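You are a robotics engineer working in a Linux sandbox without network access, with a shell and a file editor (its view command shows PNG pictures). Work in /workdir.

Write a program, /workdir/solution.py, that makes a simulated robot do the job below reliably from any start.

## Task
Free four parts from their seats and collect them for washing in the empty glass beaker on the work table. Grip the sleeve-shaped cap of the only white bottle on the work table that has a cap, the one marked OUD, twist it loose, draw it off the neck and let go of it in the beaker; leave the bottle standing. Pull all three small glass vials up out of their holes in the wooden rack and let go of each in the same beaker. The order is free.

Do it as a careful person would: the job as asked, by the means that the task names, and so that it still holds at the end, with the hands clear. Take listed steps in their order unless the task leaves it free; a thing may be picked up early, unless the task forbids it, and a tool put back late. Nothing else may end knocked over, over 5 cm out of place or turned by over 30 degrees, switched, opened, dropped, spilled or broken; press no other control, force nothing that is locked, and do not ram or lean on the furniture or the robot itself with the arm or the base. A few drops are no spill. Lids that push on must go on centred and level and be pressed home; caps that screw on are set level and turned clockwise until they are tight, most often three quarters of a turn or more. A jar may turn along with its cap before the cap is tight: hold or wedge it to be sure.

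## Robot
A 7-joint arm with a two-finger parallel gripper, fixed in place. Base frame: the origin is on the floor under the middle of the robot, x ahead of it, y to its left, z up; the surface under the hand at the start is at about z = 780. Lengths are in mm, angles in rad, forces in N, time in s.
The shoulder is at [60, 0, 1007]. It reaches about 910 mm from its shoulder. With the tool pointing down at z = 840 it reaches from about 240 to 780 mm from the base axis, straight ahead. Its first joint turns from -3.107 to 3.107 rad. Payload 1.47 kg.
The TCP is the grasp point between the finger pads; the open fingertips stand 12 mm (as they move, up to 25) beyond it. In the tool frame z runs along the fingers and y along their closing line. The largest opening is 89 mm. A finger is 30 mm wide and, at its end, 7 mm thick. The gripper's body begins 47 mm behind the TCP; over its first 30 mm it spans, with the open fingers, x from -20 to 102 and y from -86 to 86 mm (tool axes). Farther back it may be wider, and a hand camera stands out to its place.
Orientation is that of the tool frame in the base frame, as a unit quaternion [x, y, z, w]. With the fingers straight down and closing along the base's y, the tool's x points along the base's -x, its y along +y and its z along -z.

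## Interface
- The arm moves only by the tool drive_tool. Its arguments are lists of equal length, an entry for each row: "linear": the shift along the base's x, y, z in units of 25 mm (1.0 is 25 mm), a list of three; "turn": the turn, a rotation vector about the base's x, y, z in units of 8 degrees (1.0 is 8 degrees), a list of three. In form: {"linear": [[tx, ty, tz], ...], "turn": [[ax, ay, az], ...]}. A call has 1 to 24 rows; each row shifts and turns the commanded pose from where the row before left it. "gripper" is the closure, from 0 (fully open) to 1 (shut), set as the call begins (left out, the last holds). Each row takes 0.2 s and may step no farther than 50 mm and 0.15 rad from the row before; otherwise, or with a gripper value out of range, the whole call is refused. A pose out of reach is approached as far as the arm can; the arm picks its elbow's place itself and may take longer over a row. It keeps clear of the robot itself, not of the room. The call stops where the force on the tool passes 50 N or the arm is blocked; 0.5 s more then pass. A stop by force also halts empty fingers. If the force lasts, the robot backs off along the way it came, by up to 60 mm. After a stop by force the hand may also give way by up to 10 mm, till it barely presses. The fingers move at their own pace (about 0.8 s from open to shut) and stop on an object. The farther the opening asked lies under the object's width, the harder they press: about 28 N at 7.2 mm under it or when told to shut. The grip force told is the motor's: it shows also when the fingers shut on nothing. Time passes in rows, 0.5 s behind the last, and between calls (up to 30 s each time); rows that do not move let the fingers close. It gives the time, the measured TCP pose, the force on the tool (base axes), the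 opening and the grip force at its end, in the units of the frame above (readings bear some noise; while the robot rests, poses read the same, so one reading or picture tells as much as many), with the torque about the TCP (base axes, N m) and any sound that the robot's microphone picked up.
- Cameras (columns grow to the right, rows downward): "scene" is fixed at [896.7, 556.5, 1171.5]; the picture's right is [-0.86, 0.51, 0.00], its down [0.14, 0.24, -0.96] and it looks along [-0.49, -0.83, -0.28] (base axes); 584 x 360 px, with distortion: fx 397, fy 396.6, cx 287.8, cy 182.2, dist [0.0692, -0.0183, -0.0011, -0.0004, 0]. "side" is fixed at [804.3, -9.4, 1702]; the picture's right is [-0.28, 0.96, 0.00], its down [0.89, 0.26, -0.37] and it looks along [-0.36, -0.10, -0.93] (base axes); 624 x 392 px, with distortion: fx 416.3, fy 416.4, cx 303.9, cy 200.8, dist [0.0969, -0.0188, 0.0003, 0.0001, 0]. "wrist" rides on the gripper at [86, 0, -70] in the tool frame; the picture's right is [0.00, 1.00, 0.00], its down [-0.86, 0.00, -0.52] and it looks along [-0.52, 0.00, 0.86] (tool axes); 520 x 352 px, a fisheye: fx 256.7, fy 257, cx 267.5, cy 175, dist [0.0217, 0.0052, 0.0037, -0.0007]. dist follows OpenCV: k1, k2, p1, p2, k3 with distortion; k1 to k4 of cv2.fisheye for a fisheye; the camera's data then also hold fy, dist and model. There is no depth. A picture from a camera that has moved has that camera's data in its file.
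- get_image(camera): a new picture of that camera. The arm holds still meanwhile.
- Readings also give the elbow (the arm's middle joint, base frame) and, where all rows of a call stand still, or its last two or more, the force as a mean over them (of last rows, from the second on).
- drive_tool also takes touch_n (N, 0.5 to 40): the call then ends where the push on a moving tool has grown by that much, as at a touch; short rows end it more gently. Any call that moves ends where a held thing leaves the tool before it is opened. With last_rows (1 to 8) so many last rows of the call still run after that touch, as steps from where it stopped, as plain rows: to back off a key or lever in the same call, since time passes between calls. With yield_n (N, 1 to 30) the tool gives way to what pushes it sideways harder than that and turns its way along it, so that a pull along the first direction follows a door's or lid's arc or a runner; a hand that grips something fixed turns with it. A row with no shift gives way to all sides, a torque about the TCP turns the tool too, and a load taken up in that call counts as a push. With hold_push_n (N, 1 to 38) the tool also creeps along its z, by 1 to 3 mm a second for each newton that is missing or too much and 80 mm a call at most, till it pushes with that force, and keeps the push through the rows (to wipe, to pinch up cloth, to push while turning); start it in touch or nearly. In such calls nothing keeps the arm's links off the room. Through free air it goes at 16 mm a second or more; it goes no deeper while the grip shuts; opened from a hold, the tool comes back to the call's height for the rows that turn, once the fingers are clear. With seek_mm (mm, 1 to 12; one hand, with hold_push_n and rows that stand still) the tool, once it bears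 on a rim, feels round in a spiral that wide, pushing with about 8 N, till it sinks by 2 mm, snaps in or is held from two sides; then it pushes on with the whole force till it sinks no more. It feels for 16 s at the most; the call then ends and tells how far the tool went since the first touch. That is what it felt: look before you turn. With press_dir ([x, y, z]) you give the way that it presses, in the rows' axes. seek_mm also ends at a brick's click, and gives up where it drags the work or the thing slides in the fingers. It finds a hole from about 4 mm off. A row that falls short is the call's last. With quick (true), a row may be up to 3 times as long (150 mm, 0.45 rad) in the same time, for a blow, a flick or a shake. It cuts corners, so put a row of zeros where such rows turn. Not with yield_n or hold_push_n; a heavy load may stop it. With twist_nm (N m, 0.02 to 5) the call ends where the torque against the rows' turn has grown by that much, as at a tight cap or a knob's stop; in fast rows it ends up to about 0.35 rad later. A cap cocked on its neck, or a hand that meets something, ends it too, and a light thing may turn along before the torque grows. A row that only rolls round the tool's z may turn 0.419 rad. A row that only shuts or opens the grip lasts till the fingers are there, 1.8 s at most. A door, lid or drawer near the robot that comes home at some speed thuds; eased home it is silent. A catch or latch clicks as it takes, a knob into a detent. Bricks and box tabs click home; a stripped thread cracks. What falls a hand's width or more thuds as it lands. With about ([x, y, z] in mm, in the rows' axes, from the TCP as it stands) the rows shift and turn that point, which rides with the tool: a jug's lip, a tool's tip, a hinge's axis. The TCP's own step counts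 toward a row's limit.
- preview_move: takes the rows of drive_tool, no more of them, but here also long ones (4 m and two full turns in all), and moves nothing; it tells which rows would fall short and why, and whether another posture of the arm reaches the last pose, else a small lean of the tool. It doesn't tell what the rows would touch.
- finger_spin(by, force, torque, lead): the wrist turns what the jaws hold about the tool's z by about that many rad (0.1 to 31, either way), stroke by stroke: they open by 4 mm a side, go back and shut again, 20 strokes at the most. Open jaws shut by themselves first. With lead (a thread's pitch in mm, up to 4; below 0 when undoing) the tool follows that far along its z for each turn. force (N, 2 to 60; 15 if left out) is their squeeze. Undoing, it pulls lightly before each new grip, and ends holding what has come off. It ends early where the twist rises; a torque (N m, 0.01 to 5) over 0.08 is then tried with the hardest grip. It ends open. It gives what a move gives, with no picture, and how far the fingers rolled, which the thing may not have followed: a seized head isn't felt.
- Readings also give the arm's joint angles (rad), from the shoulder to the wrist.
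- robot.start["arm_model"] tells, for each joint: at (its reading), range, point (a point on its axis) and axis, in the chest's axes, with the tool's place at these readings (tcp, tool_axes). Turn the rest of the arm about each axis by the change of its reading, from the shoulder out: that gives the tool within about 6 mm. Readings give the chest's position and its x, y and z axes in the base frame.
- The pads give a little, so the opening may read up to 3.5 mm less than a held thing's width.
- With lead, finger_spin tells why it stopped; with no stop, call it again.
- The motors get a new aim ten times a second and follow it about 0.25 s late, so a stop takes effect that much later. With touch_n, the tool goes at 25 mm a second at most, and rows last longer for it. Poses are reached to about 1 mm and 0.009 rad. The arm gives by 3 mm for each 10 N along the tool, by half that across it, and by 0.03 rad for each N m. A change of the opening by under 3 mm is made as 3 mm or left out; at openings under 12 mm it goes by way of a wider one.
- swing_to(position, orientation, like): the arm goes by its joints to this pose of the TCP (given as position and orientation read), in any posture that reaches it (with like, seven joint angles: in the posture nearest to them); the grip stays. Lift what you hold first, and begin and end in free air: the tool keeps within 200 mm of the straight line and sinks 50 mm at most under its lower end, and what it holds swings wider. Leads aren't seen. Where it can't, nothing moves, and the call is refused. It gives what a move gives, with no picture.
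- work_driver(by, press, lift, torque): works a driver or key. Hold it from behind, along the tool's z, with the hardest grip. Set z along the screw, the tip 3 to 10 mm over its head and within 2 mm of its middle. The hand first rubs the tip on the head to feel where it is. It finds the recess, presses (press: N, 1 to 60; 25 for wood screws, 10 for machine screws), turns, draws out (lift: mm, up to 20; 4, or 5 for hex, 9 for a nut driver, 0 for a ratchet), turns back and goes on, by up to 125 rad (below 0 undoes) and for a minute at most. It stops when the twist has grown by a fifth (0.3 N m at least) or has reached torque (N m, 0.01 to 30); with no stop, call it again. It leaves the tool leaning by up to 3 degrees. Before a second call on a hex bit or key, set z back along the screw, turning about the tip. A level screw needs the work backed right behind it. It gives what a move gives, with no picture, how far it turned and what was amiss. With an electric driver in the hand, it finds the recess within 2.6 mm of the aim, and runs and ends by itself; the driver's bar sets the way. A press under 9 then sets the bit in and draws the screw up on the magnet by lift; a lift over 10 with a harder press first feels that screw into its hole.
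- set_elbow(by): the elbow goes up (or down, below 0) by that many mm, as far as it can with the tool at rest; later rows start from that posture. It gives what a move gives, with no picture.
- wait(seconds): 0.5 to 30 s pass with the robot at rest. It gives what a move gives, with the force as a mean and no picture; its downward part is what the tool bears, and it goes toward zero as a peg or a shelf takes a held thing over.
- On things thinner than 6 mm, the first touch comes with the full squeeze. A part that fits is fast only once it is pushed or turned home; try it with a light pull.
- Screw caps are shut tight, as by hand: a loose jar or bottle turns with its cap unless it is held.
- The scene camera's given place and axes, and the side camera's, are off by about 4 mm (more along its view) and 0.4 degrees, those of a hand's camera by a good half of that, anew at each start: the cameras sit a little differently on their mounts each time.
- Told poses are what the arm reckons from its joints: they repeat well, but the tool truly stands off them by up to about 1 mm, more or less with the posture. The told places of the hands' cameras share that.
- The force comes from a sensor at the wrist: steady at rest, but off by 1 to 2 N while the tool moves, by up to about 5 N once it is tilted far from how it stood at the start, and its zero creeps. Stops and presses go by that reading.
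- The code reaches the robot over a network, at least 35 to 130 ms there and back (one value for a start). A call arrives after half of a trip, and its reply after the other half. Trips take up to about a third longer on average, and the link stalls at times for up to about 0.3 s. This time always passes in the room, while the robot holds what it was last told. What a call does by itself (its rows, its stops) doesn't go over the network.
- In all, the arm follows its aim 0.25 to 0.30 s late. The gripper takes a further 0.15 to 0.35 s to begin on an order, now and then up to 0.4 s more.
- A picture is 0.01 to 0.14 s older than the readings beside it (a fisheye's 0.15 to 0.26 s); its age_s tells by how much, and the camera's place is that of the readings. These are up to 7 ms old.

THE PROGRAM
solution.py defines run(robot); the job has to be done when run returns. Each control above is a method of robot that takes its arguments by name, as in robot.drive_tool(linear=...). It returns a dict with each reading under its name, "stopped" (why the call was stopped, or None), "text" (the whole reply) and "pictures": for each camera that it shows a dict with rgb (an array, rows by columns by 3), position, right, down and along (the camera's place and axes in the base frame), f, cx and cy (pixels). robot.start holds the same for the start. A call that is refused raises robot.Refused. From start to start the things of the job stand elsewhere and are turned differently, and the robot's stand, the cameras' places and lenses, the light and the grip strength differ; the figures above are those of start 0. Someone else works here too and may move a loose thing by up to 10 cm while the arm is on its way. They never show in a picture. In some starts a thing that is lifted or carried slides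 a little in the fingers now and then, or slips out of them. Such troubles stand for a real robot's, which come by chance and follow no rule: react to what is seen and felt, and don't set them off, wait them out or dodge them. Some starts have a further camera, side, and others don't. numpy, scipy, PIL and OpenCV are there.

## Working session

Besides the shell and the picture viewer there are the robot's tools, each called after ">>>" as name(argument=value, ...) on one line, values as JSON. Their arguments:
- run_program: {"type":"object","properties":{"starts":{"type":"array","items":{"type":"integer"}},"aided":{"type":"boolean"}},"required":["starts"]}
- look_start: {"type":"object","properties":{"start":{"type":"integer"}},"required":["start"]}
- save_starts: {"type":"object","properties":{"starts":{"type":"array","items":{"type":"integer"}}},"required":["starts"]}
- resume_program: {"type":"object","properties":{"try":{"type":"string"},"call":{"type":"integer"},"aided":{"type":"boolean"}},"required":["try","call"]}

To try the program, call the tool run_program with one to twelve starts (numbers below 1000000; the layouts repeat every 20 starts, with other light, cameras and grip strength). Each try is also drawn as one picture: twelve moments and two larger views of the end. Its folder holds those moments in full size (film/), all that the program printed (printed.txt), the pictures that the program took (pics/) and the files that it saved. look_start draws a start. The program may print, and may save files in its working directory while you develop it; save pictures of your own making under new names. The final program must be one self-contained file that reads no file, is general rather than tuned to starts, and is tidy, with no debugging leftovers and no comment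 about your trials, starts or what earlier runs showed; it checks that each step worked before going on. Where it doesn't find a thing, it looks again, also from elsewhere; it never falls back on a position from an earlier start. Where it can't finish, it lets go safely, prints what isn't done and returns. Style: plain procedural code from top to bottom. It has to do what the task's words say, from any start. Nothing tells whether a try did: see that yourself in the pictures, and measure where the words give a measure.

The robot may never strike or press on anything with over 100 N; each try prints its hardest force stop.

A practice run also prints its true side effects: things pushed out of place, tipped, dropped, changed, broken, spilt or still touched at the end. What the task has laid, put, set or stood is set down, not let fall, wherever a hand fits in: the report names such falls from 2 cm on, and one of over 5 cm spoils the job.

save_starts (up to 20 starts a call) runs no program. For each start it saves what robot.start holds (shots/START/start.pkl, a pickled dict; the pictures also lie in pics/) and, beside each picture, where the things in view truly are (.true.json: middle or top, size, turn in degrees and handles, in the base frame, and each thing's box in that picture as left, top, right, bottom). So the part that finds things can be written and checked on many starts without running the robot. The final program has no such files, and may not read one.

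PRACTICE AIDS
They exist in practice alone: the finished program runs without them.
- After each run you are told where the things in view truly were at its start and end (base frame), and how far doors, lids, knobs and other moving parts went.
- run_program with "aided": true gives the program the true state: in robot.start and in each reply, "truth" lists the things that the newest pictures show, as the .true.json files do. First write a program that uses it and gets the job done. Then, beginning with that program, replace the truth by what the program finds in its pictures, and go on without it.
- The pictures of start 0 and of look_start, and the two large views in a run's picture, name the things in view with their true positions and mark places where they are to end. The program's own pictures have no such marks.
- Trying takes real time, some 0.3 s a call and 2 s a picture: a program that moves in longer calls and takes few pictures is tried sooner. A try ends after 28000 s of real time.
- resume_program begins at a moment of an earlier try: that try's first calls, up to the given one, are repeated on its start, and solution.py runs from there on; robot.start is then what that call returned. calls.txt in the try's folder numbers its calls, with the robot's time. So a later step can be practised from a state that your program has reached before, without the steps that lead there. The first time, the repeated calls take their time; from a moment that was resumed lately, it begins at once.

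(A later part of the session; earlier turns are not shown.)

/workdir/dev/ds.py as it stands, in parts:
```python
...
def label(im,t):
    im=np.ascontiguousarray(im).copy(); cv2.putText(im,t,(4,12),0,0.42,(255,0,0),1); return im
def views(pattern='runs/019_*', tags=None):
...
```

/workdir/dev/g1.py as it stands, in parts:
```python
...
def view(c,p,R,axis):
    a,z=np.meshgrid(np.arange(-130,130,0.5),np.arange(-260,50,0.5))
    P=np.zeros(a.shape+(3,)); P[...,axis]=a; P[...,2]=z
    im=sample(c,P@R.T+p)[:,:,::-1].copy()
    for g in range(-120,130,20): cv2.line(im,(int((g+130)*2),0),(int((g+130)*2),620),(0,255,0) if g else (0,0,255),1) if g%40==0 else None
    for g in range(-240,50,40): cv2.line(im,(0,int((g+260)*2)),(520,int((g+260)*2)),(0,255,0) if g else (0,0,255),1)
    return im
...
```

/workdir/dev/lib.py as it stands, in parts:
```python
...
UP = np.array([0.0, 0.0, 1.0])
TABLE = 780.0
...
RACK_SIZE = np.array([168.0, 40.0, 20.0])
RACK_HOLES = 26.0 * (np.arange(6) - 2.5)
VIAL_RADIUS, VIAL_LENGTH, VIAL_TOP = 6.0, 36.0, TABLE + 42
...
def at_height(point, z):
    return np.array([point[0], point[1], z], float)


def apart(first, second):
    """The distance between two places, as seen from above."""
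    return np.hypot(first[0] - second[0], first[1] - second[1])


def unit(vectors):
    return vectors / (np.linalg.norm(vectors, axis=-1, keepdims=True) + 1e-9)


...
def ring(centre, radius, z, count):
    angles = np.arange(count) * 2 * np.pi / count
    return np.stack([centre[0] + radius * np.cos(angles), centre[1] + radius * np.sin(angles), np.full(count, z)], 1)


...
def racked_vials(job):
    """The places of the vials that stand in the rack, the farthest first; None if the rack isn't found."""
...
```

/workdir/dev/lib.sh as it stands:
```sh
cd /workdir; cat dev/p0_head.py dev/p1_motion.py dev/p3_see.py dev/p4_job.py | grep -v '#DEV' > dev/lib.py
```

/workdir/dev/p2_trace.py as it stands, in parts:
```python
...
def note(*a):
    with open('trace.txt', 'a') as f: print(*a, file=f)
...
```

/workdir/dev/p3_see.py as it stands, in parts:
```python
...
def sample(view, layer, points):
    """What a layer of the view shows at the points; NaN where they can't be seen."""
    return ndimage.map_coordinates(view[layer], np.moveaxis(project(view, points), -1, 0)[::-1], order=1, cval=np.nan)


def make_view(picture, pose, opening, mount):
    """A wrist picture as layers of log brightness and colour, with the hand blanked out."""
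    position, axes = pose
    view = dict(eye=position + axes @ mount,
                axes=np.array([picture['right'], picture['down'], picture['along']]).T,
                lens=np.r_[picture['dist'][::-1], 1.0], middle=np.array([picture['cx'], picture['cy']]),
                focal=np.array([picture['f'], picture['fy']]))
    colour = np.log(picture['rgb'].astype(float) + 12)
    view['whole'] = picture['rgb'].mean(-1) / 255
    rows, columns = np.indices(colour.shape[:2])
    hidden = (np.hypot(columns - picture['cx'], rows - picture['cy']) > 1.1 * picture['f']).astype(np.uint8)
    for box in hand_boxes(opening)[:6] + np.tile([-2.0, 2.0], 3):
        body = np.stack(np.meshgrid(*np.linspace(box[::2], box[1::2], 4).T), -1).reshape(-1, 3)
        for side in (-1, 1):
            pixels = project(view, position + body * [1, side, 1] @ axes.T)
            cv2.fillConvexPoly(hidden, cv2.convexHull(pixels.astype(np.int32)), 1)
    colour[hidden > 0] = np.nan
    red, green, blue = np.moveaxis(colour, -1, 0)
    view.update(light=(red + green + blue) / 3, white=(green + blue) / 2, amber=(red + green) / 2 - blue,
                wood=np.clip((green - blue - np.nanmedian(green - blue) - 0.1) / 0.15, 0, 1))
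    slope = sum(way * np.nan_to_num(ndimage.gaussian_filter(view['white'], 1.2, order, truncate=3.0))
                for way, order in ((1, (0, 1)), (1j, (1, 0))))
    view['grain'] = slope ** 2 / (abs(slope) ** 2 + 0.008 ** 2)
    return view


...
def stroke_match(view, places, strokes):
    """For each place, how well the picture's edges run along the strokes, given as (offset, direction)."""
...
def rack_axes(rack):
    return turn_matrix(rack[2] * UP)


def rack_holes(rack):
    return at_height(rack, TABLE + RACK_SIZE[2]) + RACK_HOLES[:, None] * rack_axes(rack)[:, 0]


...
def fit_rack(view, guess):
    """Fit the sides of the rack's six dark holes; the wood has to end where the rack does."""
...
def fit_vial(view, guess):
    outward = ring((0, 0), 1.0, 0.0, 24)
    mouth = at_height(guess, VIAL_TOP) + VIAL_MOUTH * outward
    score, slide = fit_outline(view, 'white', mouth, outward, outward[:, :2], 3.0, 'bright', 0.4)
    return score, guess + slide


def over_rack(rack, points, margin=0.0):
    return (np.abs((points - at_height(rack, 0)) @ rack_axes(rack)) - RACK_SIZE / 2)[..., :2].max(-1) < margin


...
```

View /workdir/dev/v.png

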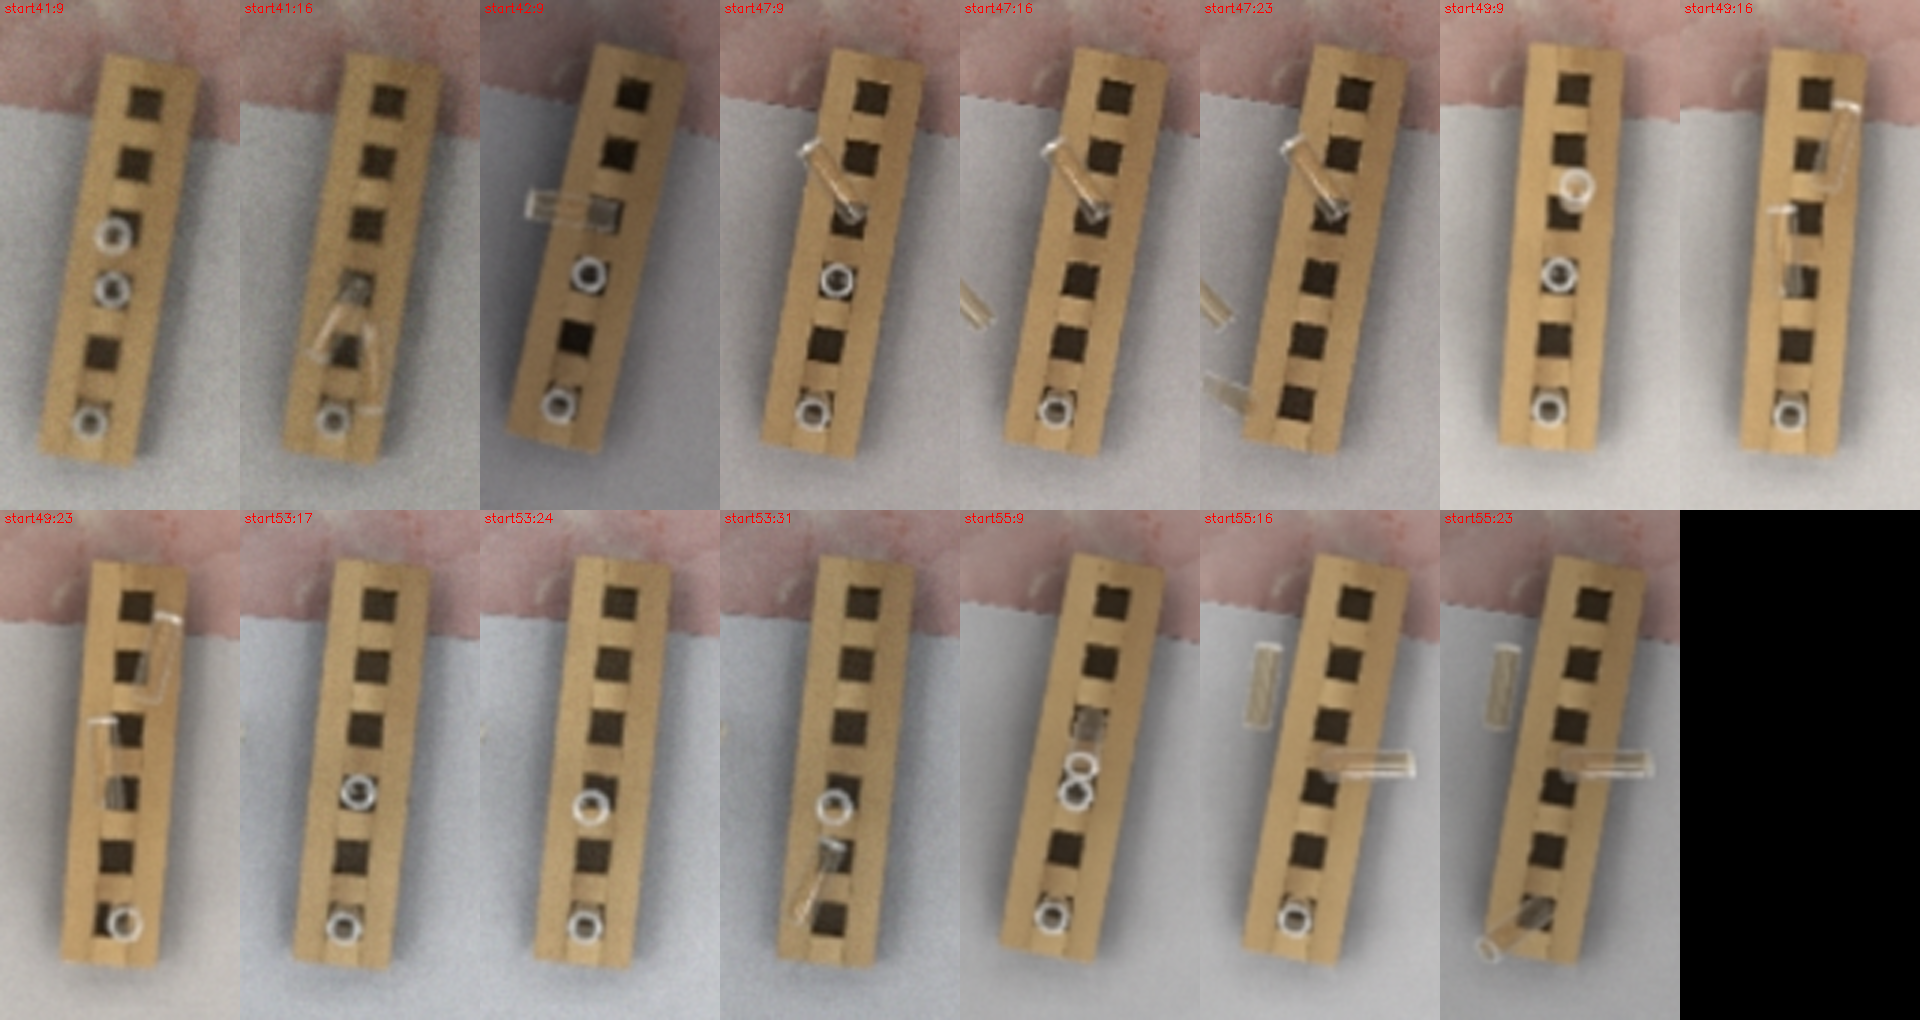

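```bash
cd /workdir/dev && python3 - <<'E'
s=open('p3_see.py').read()
s=s.replace("white=(green + blue) / 2, amber","white=(green + blue) / 2, blue=blue, amber")
a=s.index('def over_rack(')
s=s[:a]+'''def over_rack(rack, points, margin):
    return (np.abs((points - at_height(rack, 0)) @ rack_axes(rack)) - RACK_SIZE / 2)[..., :2].max(-1) < margin


def difference(pair, layer, points):
    """How a layer has changed at the points, between a pair of views from one place."""
    return sample(pair[1], layer, points) - sample(pair[0], layer, points)


def new_spots(pair, layer, grid):
    """The change over a grid on the table, without its grain and without what changed all around."""
    plan = difference(pair, layer, grid)
    plan = np.nan_to_num(plan - np.nanmedian(plan))
    return ndimage.gaussian_filter(plan, 2) - ndimage.gaussian_filter(plan, 10)


def patch(half_length, half_width):
    """Level points round the origin, 1 mm apart."""
    return np.moveaxis(np.mgrid[-half_length:half_length + 1, -half_width:half_width + 1, :1][..., 0], 0, -1)


def fit_vial_on_table(pairs, guess):
    """The score, middle and axis of a new amber streak near the guess, as a standing or lying vial makes."""
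    feet = at_height(guess, TABLE) + 1.5 * patch(10, 10).reshape(-1, 3)
    best = -np.inf, None, None
    for axis in [UP, *ring((0, 0), 1.0, 0.0, 24)[:12]]:
        middles = feet + (VIAL_LENGTH / 2 if axis[2] else VIAL_RADIUS) * UP
        body = middles + np.linspace(-14, 14, 8)[:, None, None] * axis
        contrasts = []
        for pair in pairs:
            across = unit(np.cross(middles - pair[1]['eye'], axis))
            tip = VIAL_LENGTH / 2 * axis + 8 * unit(np.cross(across, middles - pair[1]['eye']))
            parts = [body[:4], body[4:], body - 11 * across, body + 11 * across, [middles - tip], [middles + tip]]
            amber = np.array([np.mean([difference(pair, 'amber', part + off * across) for off in (-3, 0, 3)], (0, 1))
                              for part in parts])
            contrasts.append(amber[:2].mean(0) + amber[:2].min(0) - amber[2:].mean(0) - amber[2:].max(0))
        scores = np.nan_to_num(contrasts).mean(0) / 2
        if scores.max() > best[0]:
            best = scores.max(), middles[scores.argmax()], axis
    return best


def vial_on_rack(view, rack, racked):
    """The middle and axis of pale glass on the rack's top that belongs to no racked vial, or None."""
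    local = patch(81, 17)
    points = rack_holes(rack).mean(0) + local @ rack_axes(rack).T
    in_hole = np.maximum(np.abs(local[..., :1] - RACK_HOLES).min(-1), np.abs(local[..., 1])) < 5
    blue = sample(view, 'blue', points)
    glass = ndimage.gaussian_filter(blue, 0.8) > np.nanmedian(blue) + np.where(in_hole, -0.2, 0.13)
    for vial in racked:
        for height in (TABLE + RACK_SIZE[2], VIAL_TOP):
            behind = view['eye'] + (at_height(vial, height) - view['eye']) * (
                (view['eye'][2] - points[0, 0, 2]) / (view['eye'][2] - height))
            glass &= np.linalg.norm(points - behind, axis=-1) > VIAL_RADIUS + 3.5
    labels = ndimage.label(ndimage.binary_dilation(glass, iterations=4))[0][glass]
    cloud = points[glass][labels == np.bincount(labels, minlength=1).argmax()]
    note('cloud', len(cloud))  #DEV
    if len(cloud) < 40:
        return None
    _, sizes, ways = np.linalg.svd(cloud - cloud.mean(0), full_matrices=False)
    axis, height = (UP, VIAL_LENGTH) if sizes[0] < 1.5 * sizes[1] else (ways[0], VIAL_RADIUS)
    sight = view['eye'] - cloud.mean(0)
    return cloud.mean(0) + height * sight / sight[2] - VIAL_LENGTH / 2 * axis[2] * UP, axis


def fit_loose_cap(view, guess):
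    places = at_height(guess, TABLE + 18) + patch(22, 22).reshape(-1, 3)
    scores = stroke_match(view, places, [(13.3 * way, np.cross(UP, way)) for way in ring((0, 0), 1.0, 0.0, 16)])
    return scores.max(), places[scores.argmax(), :2]
'''
open('p3_see.py','w').write(s)
E
sh lib.sh; sed -i 's/    if len(cloud) < 40:/    vial_on_rack.n = len(cloud)\n    if len(cloud) < 40:/' lib.py
cat > t_onrack.py <<'E'
import sys; sys.path.insert(0,'/workdir/dev')
from ds import *
from lib import *
def go(e,v):
    s,r=fit_rack(v,e['belief']['rack']); F=[fit_vial(v,h[:2]) for h in rack_holes(r)]
    return s,[f[0] for f in F],vial_on_rack(v,r,[p for s,p in F if s>=0.5])
for e,v in views('runs/023_*',['lost']):
    s,sc,f=go(e,v)
    vs=[t for t in e['known']['vials'] if t['centre'][2]>804.5]
    t=min(vs,key=lambda t:apart(t['centre'],f[0])) if f and vs else None
    print(e['name'],round(s,2),np.array(sc),vial_on_rack.n,len(vs),t and ((f[0]-t['centre']).round(),'up' if f[1][2]>.5 else round(np.degrees(np.arctan2(f[1][1],f[1][0]))+90)%180,t['yaw']%180,t['tilt']))
N=[];S=[]
for e,v in views('runs/021_*',['look_down_on.racked_vials.collect_vials']):
    s,sc,f=go(e,v); N.append(vial_on_rack.n); S+=sc
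print(N); S=np.sort(S); print(S[(S>0.38)&(S<0.68)])
E
OMP_NUM_THREADS=1 python3 t_onrack.py
```

```text
023_start41:9 0.67 [0.72 0.26 0.63 0.35 0.29 0.32] 172 1 (array([1., 1., 0.]), 'up', 90.0, 0)
023_start41:16 0.81 [0.74 0.3  0.31 0.31 0.31 0.35] 657 2 (array([-5., 14.,  0.]), 91, 100.0, 91)
023_start42:9 0.63 [0.71 0.3  0.77 0.32 0.3  0.33] 61 1 (array([  1., -11.,   0.]), 36, 4.0, 90)
023_start47:9 0.67 [0.82 0.32 0.86 0.4  0.29 0.39] 152 1 (array([-98., -16.,   0.]), 48, 136.0, 90)
023_start47:16 0.81 [0.84 0.33 0.33 0.43 0.29 0.34] 167 1 (array([-101.,  -10.,    0.]), 178, 136.0, 90)
023_start47:23 0.91 [0.3  0.33 0.32 0.43 0.31 0.32] 284 1 (array([-90., -10.,  12.]), 'up', 136.0, 90)
023_start49:9 0.65 [0.82 0.34 0.76 0.28 0.31 0.33] 201 1 (array([-0.,  1.,  0.]), 'up', 93.0, 0)
023_start49:16 0.8 [0.85 0.29 0.35 0.29 0.43 0.37] 58 2 (array([17.,  4.,  0.]), 6, 99.0, 90)
023_start49:23 0.84 [0.28 0.28 0.37 0.34 0.35 0.37] 292 3 (array([-4.,  0.,  0.]), 'up', 95.0, 0)
023_start53:17 0.7 [0.88 0.31 0.71 0.31 0.29 0.37] 116 0 None
023_start53:24 0.81 [0.86 0.3  0.45 0.33 0.3  0.3 ] 175 1 (array([-53.,  -5., -12.]), 27, 87.0, 0)
023_start53:31 0.86 [0.3  0.3  0.42 0.35 0.31 0.28] 323 2 (array([-13.,  -7.,  12.]), 'up', 74.0, 91)
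023_start55:9 0.67 [0.82 0.29 0.63 0.32 0.33 0.27] 116 2 (array([-7.,  1.,  7.]), 'up', 107.0, 38)
023_start55:16 0.83 [0.85 0.31 0.36 0.33 0.31 0.34] 59 1 (array([-78.,  14.,   0.]), 4, 11.0, 91)
023_start55:23 0.91 [0.46 0.29 0.35 0.34 0.33 0.36] 223 2 (array([-1., -7., -4.]), 12, 72.0, 45)
[101, 190, 279, 514, 91, 117, 173, 299, 186, 176, 33, 214, 70, 121, 158, 403, 922, 887, 1165, 1422, 81, 103, 107, 278, 30, 96, 128, 262, 40, 116, 89, 295, 44, 104, 54, 162, 37, 67, 58, 161, 42, 52, 65, 181, 146, 191, 231, 564]
[0.38 0.39 0.39 0.39 0.39 0.4  0.4  0.4  0.4  0.41 0.59 0.61 0.64 0.65 0.66 0.66 0.67 0.67 0.68]
```

```bash
cd /workdir; ls dev; cat dev/mk.sh dev/lib.sh; wc -l dev/p*.py; cat dev/p0_head.py dev/p1_motion.py
```

```text
base.py
bias.py
cam.py
ds.py
err.py
fitk.py
g1.py
g2.py
g3.py
lib.py
lib.sh
mk.sh
mont.py
old_p1_motion.py
old_p4_job_aided.py
p0_head.py
p1_motion.py
p2_trace.py
p3_aided_job.py
p3_aided_see.py
p3_see.py
p4_job.py
p9_wrap.py
t_b2.py
t_bot.py
t_cam.py
t_diff.py
t_fit.py
t_glob.py
t_held.py
t_joint.py
t_onrack.py
t_plan.py
t_rack.py
t_rect.py
t_sheet.py
t_stray.py
t_sum.py
undef.py
v.png
x_break.py
x_drop.py
x_drop2.py
x_prof.py
cd /workdir; cat dev/p0_head.py dev/p1_motion.py dev/p3_see.py dev/p4_job.py dev/p2_trace.py $1 dev/p9_wrap.py > solution.py && python3 dev/undef.py solution.py
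cd /workdir; cat dev/p0_head.py dev/p1_motion.py dev/p3_see.py dev/p4_job.py | grep -v '#DEV' > dev/lib.py
   39 dev/p0_head.py
  325 dev/p1_motion.py
   50 dev/p2_trace.py
  163 dev/p3_aided_job.py
   40 dev/p3_aided_see.py
  293 dev/p3_see.py
  280 dev/p4_job.py
    8 dev/p9_wrap.py
 1198 total
"""Pull three vials from their rack, unscrew the bottle's cap and let go of all four in the beaker.

Lengths are in mm, angles in rad and forces in N, in the base frame unless said otherwise.
"""
import cv2
import numpy as np
from scipy import ndimage
from scipy.spatial.transform import Rotation

UP = np.array([0.0, 0.0, 1.0])
TABLE = 780.0

# Shapes of the things; outlines are (radius, height over the table).
BOTTLE_OUTLINE = np.array([(34.5, 2), (34.5, 102), (32, 110), (26, 118), (18, 124), (14, 130),
                           (14, 144), (12.3, 145), (12.3, 155)])
CAP_RADIUS, CAP_LENGTH = 14.0, 25.0
CAP_FOOT, CAP_LEDGE, CAP_TOP = TABLE + 130, TABLE + 146, TABLE + 155
THREAD_RISE, THREAD_TURN = 3.0 / (2 * np.pi), 7.0
BEAKER_RADIUS, BEAKER_RIM = 34.1, TABLE + 94.5
RACK_SIZE = np.array([168.0, 40.0, 20.0])
RACK_HOLES = 26.0 * (np.arange(6) - 2.5)
VIAL_RADIUS, VIAL_LENGTH, VIAL_TOP = 6.0, 36.0, TABLE + 42
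RACK_HOLE_WIDTH = 13.5
VIAL_MOUTH = 5.3
VIAL_COUNT = 3

# The arm and its hand.
FULL_OPENING = 89.0
WRIST_BACK, WRIST_SIDE, WRIST_REACH = 247.0, 76.0, 636.0
JOINT_STIFFNESS = np.array([1200.0, 1200.0, 800.0, 800.0, 800.0, 640.0, 640.0]) * 1e3
TOOL_GIVE = np.array([0.15, 0.15, 0.3, 3e-5, 3e-5, 3e-5])
FINGER_EDGES = np.array([[(-15.2, 0, -30), (-15.2, 0, -5)], [(-11, 0, -1.7), (11, 0, -1.7)],
                         [(15.2, 2.5, -1.2), (15.2, 6, -1.2)], [(15.2, 7, -3), (15.2, 7, -16)]])
CAMERA_MOUNT = np.array([86.0, 0.0, -70.0])
TRAVEL_HEIGHT = CAP_TOP + 75
RELEASE_DEPTH = 36.0
LOOKOUTS = [[(400, 0, 1150), (400, -260, 1150), (400, 260, 1150)],
            [(480, 400, 1100), (520, 130, 1100), (520, -130, 1100), (480, -400, 1100)],
            [(280, -400, 1100), (320, -130, 1100), (320, 130, 1100), (280, 400, 1100)]]


# ---------------------------------------------------------------- moving

def at_height(point, z):
    return np.array([point[0], point[1], z], float)


def apart(first, second):
    """The distance between two places, as seen from above."""
    return np.hypot(first[0] - second[0], first[1] - second[1])


def unit(vectors):
    return vectors / (np.linalg.norm(vectors, axis=-1, keepdims=True) + 1e-9)


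def turn_matrix(vector):
    return Rotation.from_rotvec(vector).as_matrix()


def hand_axes(heading, lean=0.0):
    """Tool axes with the camera's side toward the heading and the fingers leaning that way."""
    return Rotation.from_euler('ZYX', [heading, -lean, np.pi]).as_matrix()


def measured_pose(job):
    reading = job['reading']
    return np.array(reading['position'], float), Rotation.from_quat(reading['orientation']).as_matrix()


def bearing(job, point):
    return np.arctan2(point[1] - job['shoulder'][1], point[0] - job['shoulder'][0])


def heading_of(axes):
    return np.arctan2(axes[0, 1], -axes[1, 1])


def lean_of(axes):
    return np.arcsin(axes[2, 0])


def wrap(angle):
    return (angle + np.pi) % (2 * np.pi) - np.pi


def in_reach(job, position, axes):
    way = position - WRIST_BACK * axes[:, 2] - job['shoulder']
    along = way @ axes[:, 2]
    across = np.linalg.norm(way - along * axes[:, 2])
    return np.hypot(across - WRIST_SIDE, along) < WRIST_REACH


def leaned_to_reach(job, position, axes):
    """The axes, leaned outward by as little as it takes to reach the position."""
    hinge = hand_axes(bearing(job, position))[:, 1]
    for extra in np.arange(0.0, 1.1, 0.03):
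        leaned = turn_matrix(hinge * extra) @ axes
        if in_reach(job, position, leaned):
            break
    return leaned


def follow(job, poses, still=0, **options):
    """Drive through the poses, one a row. Gives False if the move was stopped."""
    poses = list(poses)
    poses += [poses[-1] if poses else job['aim']] * still
    for first in range(0, len(poses), 24):
        linear, turn = [], []
        for position, axes in poses[first:first + 24]:
            linear.append(((position - job['aim'][0]) / 25).tolist())
            turn.append((Rotation.from_matrix(axes @ job['aim'][1].T).as_rotvec() / np.radians(8)).tolist())
            job['aim'] = position, axes
        job['reading'] = job['robot'].drive_tool(linear=linear, turn=turn, **options)
        trace(job)  #DEV
        if job['reading']['stopped']:
            job['aim'] = measured_pose(job)
            return False
    return True


def move(job, position, axes=None, step=30.0, **options):
    """Go straight to a pose; the wrist rolls the way that keeps it off its joint's ends."""
    start, start_axes = job['aim']
    axes = start_axes if axes is None else axes
    first, last = bearing(job, start), bearing(job, position)
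    roll = last + wrap(heading_of(axes) - last) - first - wrap(heading_of(start_axes) - first)
    tilt = Rotation.from_matrix(turn_matrix(-roll * UP) @ axes @ start_axes.T).as_rotvec()
    rows = int(max(np.linalg.norm(position - start) / step, (abs(roll) + np.linalg.norm(tilt)) / 0.14)) + 1
    shares = np.arange(1, rows + 1) / rows
    poses = [(start + s * (position - start), turn_matrix(s * roll * UP) @ turn_matrix(s * tilt) @ start_axes)
             for s in shares]
    return follow(job, poses, **options)


def trim(job):
    """In free air, take out what the tool stands off its aim."""
    aim = job['aim']
    position, axes = measured_pose(job)
    if np.linalg.norm(position - aim[0]) > 1.0 or Rotation.from_matrix(axes @ aim[1].T).magnitude() > 0.012:
        job['aim'] = position, axes
        move(job, *aim, step=3.0)


def set_opening(job, width):
    """Open or shut the fingers and give the opening that they come to."""
    follow(job, [], still=3, gripper=float(np.clip(1 - width / FULL_OPENING, 0, 1)))
    return job['reading']['opening']


def rise(job, step=20.0):
    position, axes = job['aim']
    if position[2] > TRAVEL_HEIGHT - 5:
        return True
    top = at_height(position, TRAVEL_HEIGHT)
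    return move(job, top, leaned_to_reach(job, top, axes), step)


def travel(job, position, axes, **options):
    """Go over everything on the table to a place above the position."""
    top = at_height(position, max(position[2], TRAVEL_HEIGHT))
    return rise(job) and move(job, top, leaned_to_reach(job, top, axes), **options)


def unwind(job):
    """Roll the wrist to the middle of its range."""
    position, axes = job['aim']
    roll = -job['reading']['joint angles'][6]
    follow(job, [(position, axes @ turn_matrix(share * roll * UP)) for share in np.arange(1, 9) / 8])


# ---------------------------------------------------------------- room for the hand

def finger_tip(opening):
    """How far the fingertips stand beyond the TCP."""
    return np.sqrt(55 ** 2 - (opening / 2 - 9) ** 2) - 30


def hand_boxes(opening):
    """One half of the hand as boxes in the tool frame: x, |y| and z, each from and to."""
    pad, tip = opening / 2, finger_tip(opening)
    return np.array([(-15, 15, pad, pad + 7, tip - 17, tip),
                     (-15, 15, pad, pad + 13, tip - 39, tip - 17),
                     (-16, 16, pad, pad + 18, tip - 50, tip - 39),
                     (-16, 16, 0, pad + 32, tip - 72, tip - 50),
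                     (-8, 8, 0, min(pad + 54, 87), -95, tip - 60),
                     (-28, 28, 0, 60, -90, -47),
                     (-42, 42, 0, 60, -290, -90),
                     (-58, -30, 0, 24, -122, -80),
                     (35, 80, 0, 6, -130, -85),
                     (70, 113, 0, 16, -105, -62)], float)


def finger_points(opening, count):
    """Points along the edges of the boxes of both fingers and the palm, box by box, in the tool frame."""
    boxes = [np.stack(np.meshgrid(box[:2], box[2:4], np.linspace(*box[4:], count)), -1).reshape(-1, 3)
             for box in hand_boxes(opening)[:6]]
    return np.concatenate([boxes, np.array(boxes) * [1, -1, 1]])


def clearance(points, position, axes, opening):
    """The least distance from the points to the hand, on its way straight down to the pose."""
    points = points[np.linalg.norm((points - position)[:, :2], axis=1) < 250]
    if not len(points):
        return np.inf
    boxes = hand_boxes(opening)
    local = np.concatenate([(points - position - lift * UP) @ axes for lift in (0, 12, 30, 60)])
    local[:, 1] = np.abs(local[:, 1])
    outside = np.maximum(np.maximum(boxes[:, ::2] - local[:, None], local[:, None] - boxes[:, 1::2]), 0)
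    return np.sqrt((outside ** 2).sum(-1).min())


def ring(centre, radius, z, count):
    angles = np.arange(count) * 2 * np.pi / count
    return np.stack([centre[0] + radius * np.cos(angles), centre[1] + radius * np.sin(angles), np.full(count, z)], 1)


def bottle_points(job):
    heights = np.array([30, 55, 80, 102, 110, 118, 130, 144, 155])
    radii = np.interp(heights, BOTTLE_OUTLINE[:, 1], BOTTLE_OUTLINE[:, 0])
    return np.concatenate([ring(job['bottle'], r, TABLE + h, 18) for r, h in zip(radii, heights)])


def beaker_points(job):
    return np.concatenate([ring(job['beaker'], BEAKER_RADIUS + 3, BEAKER_RIM - d, 24) for d in (0, 20, 40, 60)])


def roomiest(plans, obstacles, opening):
    """Of plans given as (cost, position, axes), the best pose that keeps the hand off the obstacles.

    An obstacle is given as (points, gap that is needed, gap that is wished for).
    """
    best = np.inf, None
    for cost, position, axes in sorted(plans, key=lambda plan: plan[0]):
        if cost >= best[0]:
            break
        for points, needed, wished in obstacles:
            gap = clearance(points, position, axes, opening)
            cost += 40 * max(0, 1 - gap / wished) if gap > needed else np.inf
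        if cost < best[0]:
            best = cost, (position, axes)
    return best[1]


def plan_vial_grip(job, vial, others):
    """A pose for gripping a racked vial: if it can be, from straight above and near the pads' edge."""
    plans = []
    for swing in np.radians(np.arange(-180, 180, 15)):
        heading = job['rack'][2] + swing
        roll = abs(wrap(heading - bearing(job, vial)))
        for lean in np.radians([0, 10, 20, 30, 40, -20]):
            axes = hand_axes(heading, lean)
            for shift in (-9.0, -4.0, 4.0, 9.0):
                depth = min(17.0 - 15 * abs(np.sin(lean)) - shift * np.sin(lean), 16.0)
                position = at_height(vial, VIAL_TOP - depth) - axes @ [shift, 0, finger_tip(12)]
                if roll < 2.5 and depth > 9 and in_reach(job, position + 40 * UP, axes):
                    plans.append((2 * roll + 3 * abs(np.sin(swing)) + 10 * abs(lean) + 0.4 * shift, position, axes))
    neighbours = np.array([ring(other, VIAL_RADIUS, VIAL_TOP, 10) for other in others]).reshape(-1, 3)
    return roomiest(plans, [(bottle_points(job), 3, 20), (beaker_points(job), 3, 20), (neighbours, 1, 5)], 24)


def plan_release(job, body, lean):
    """A pose with the fingertips deep in the beaker and the held thing over a free spot of its floor.

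    The thing's body is given as points in the tool frame. The first thing goes to one side and the
    others across from it, with the camera standing out toward the robot or the rack.
    """
    opening = job['reading']['opening'] + 4
    hand = np.concatenate([*finger_points(opening, 10), body])
    ahead = bearing(job, job['beaker'])
    side = np.sign(wrap(bearing(job, job['rack']) - ahead))
    plans = []
    for swing in np.radians(np.arange(-120, 121, 15)):
        wanted = hand_axes(ahead + swing, lean)
        axes = leaned_to_reach(job, at_height(job['beaker'], BEAKER_RIM + 50), wanted)
        cost = 2 * abs(swing - side * (1.05 if job['spots'] else -2.1)) + 100 * np.linalg.norm(axes[2] - wanted[2])
        centred = (at_height(job['beaker'], BEAKER_RIM - RELEASE_DEPTH / 2)
                   + axes[:, 2] * (RELEASE_DEPTH / 2 - 17 * lean - finger_tip(opening)))
        for shift in range(-8, 9):
            position = centred + shift * hand_axes(ahead + swing)[:, 0]
            points = position + hand @ axes.T
            spread = apart(points[points[:, 2] < BEAKER_RIM + 1].T, job['beaker']).max()
            spot = (position + axes @ body.mean(0))[:2] - job['beaker']
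            crowding = sum(max(0, room - apart(spot, taken)) for taken, room in job['spots'])
            plans.append((cost + 0.5 * crowding + 0.5 * abs(np.linalg.norm(spot) - 16)
                          + 2 * max(0, spread + 3.6 - BEAKER_RADIUS), position, axes))
    return roomiest(plans, [(bottle_points(job), 2, 30)], opening)


def cap_grip(centre, height, heading, lean, least_shift=0.0):
    """The pose for gripping the cap with the fingers' lowest corners at that height."""
    axes = hand_axes(heading, lean)
    shift = np.clip(20 * np.sin(lean), least_shift, 11.0)
    return at_height(centre, height + (15 - shift) * np.sin(lean)) - axes @ [-shift, 0, finger_tip(25)], axes


def plan_strokes(job):
    """The lean and the range of headings that turn the cap farthest in one stroke."""
    centre, plans = job['bottle'], []
    ahead = bearing(job, centre)
    for lean in np.radians([0, 15, 25, 35, 45, 55, 65]):
        half = 0.0
        while half < 1.8 and in_reach(job, *cap_grip(centre, CAP_TOP + 8, ahead + half + 0.05, lean)):
            half += 0.05
        plans.append((half - 0.6 * lean ** 2 if half > 0 else -9 + lean, lean, ahead - half, ahead + half))
    return max(plans)[1:]


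# ---------------------------------------------------------------- pressing

def wrench(job):
    """Force and torque (N mm) on the tool, as rows in the tool's axes."""
    reading = job['reading']
    force = reading.get('mean force', reading['ft_force'])
    return np.array([force, 1e3 * np.array(reading['wrist_torque'])]) @ measured_pose(job)[1]


def load(job, tare):
    """Force and torque (N mm) on the tool beyond the tare."""
    return (wrench(job) - tare) @ measured_pose(job)[1].T


def arm_give(job):
    """How far the tool shifts and turns for each unit of force and torque on it."""
    model = job['robot'].start['arm_model']
    points = np.array(model['point'] + [model['tcp']], float)
    joints = np.array(model['axis'], float)
    for i, change in enumerate(np.array(job['reading']['joint angles']) - model['at']):
        turn = turn_matrix(joints[i] * change)
        points[i + 1:] = (points[i + 1:] - points[i]) @ turn.T + points[i]
        joints[i + 1:] = joints[i + 1:] @ turn.T
    jacobian = np.hstack([np.cross(joints, points[-1] - points[:-1]), joints]).T
    give = jacobian / JOINT_STIFFNESS @ jacobian.T
    axes = np.kron(np.eye(2), job['aim'][1])
    return give + axes * TOOL_GIVE @ axes.T


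def footing(job, tare):
    """How the gripped bottle bears on the table: push, its moment off the middle, and twist."""
    force, torque = load(job, tare)
    moment = torque + np.cross(measured_pose(job)[0] - at_height(job['bottle'], TABLE), force)
    return force[2], np.array([-moment[1], moment[0], 0.0]), -moment[2]


def press_and_turn(job, tare, pushes, angles):
    """Press the bottle flat on the table by its cap while turning the cap; one push and angle a row."""
    push, off_middle, _ = footing(job, tare)
    (aim, aim_axes), (position, axes) = job['aim'], measured_pose(job)
    give = arm_give(job)
    lever = at_height(position - at_height(job['bottle'], 0), 0)
    righting = 0.7 * off_middle / (CAP_LEDGE - TABLE) if push > 8 else np.zeros(3)
    poses = []
    for row, (wanted, angle) in enumerate(zip(pushes, angles)):
        turn = turn_matrix(angle * UP)
        force = (wanted - push) * UP + righting * min(1, (row + 1) / 2)
        bend = give @ np.r_[force, np.cross(UP, wanted * turn @ lever - push * lever)]
        poses.append((aim + turn @ lever - lever + THREAD_RISE * angle * UP - bend[:3],
                      turn_matrix(-bend[3:]) @ aim_axes @ axes.T @ turn @ axes))
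    done = follow(job, poses, still=3)
    position, axes = measured_pose(job)
    across = axes[:2, 1]
    job['bottle'] = job['bottle'] + across * (((position + axes[:, 2] * 20)[:2] - job['bottle']) @ across)
    show(job, tare, 'pt')  #DEV
    return done
```

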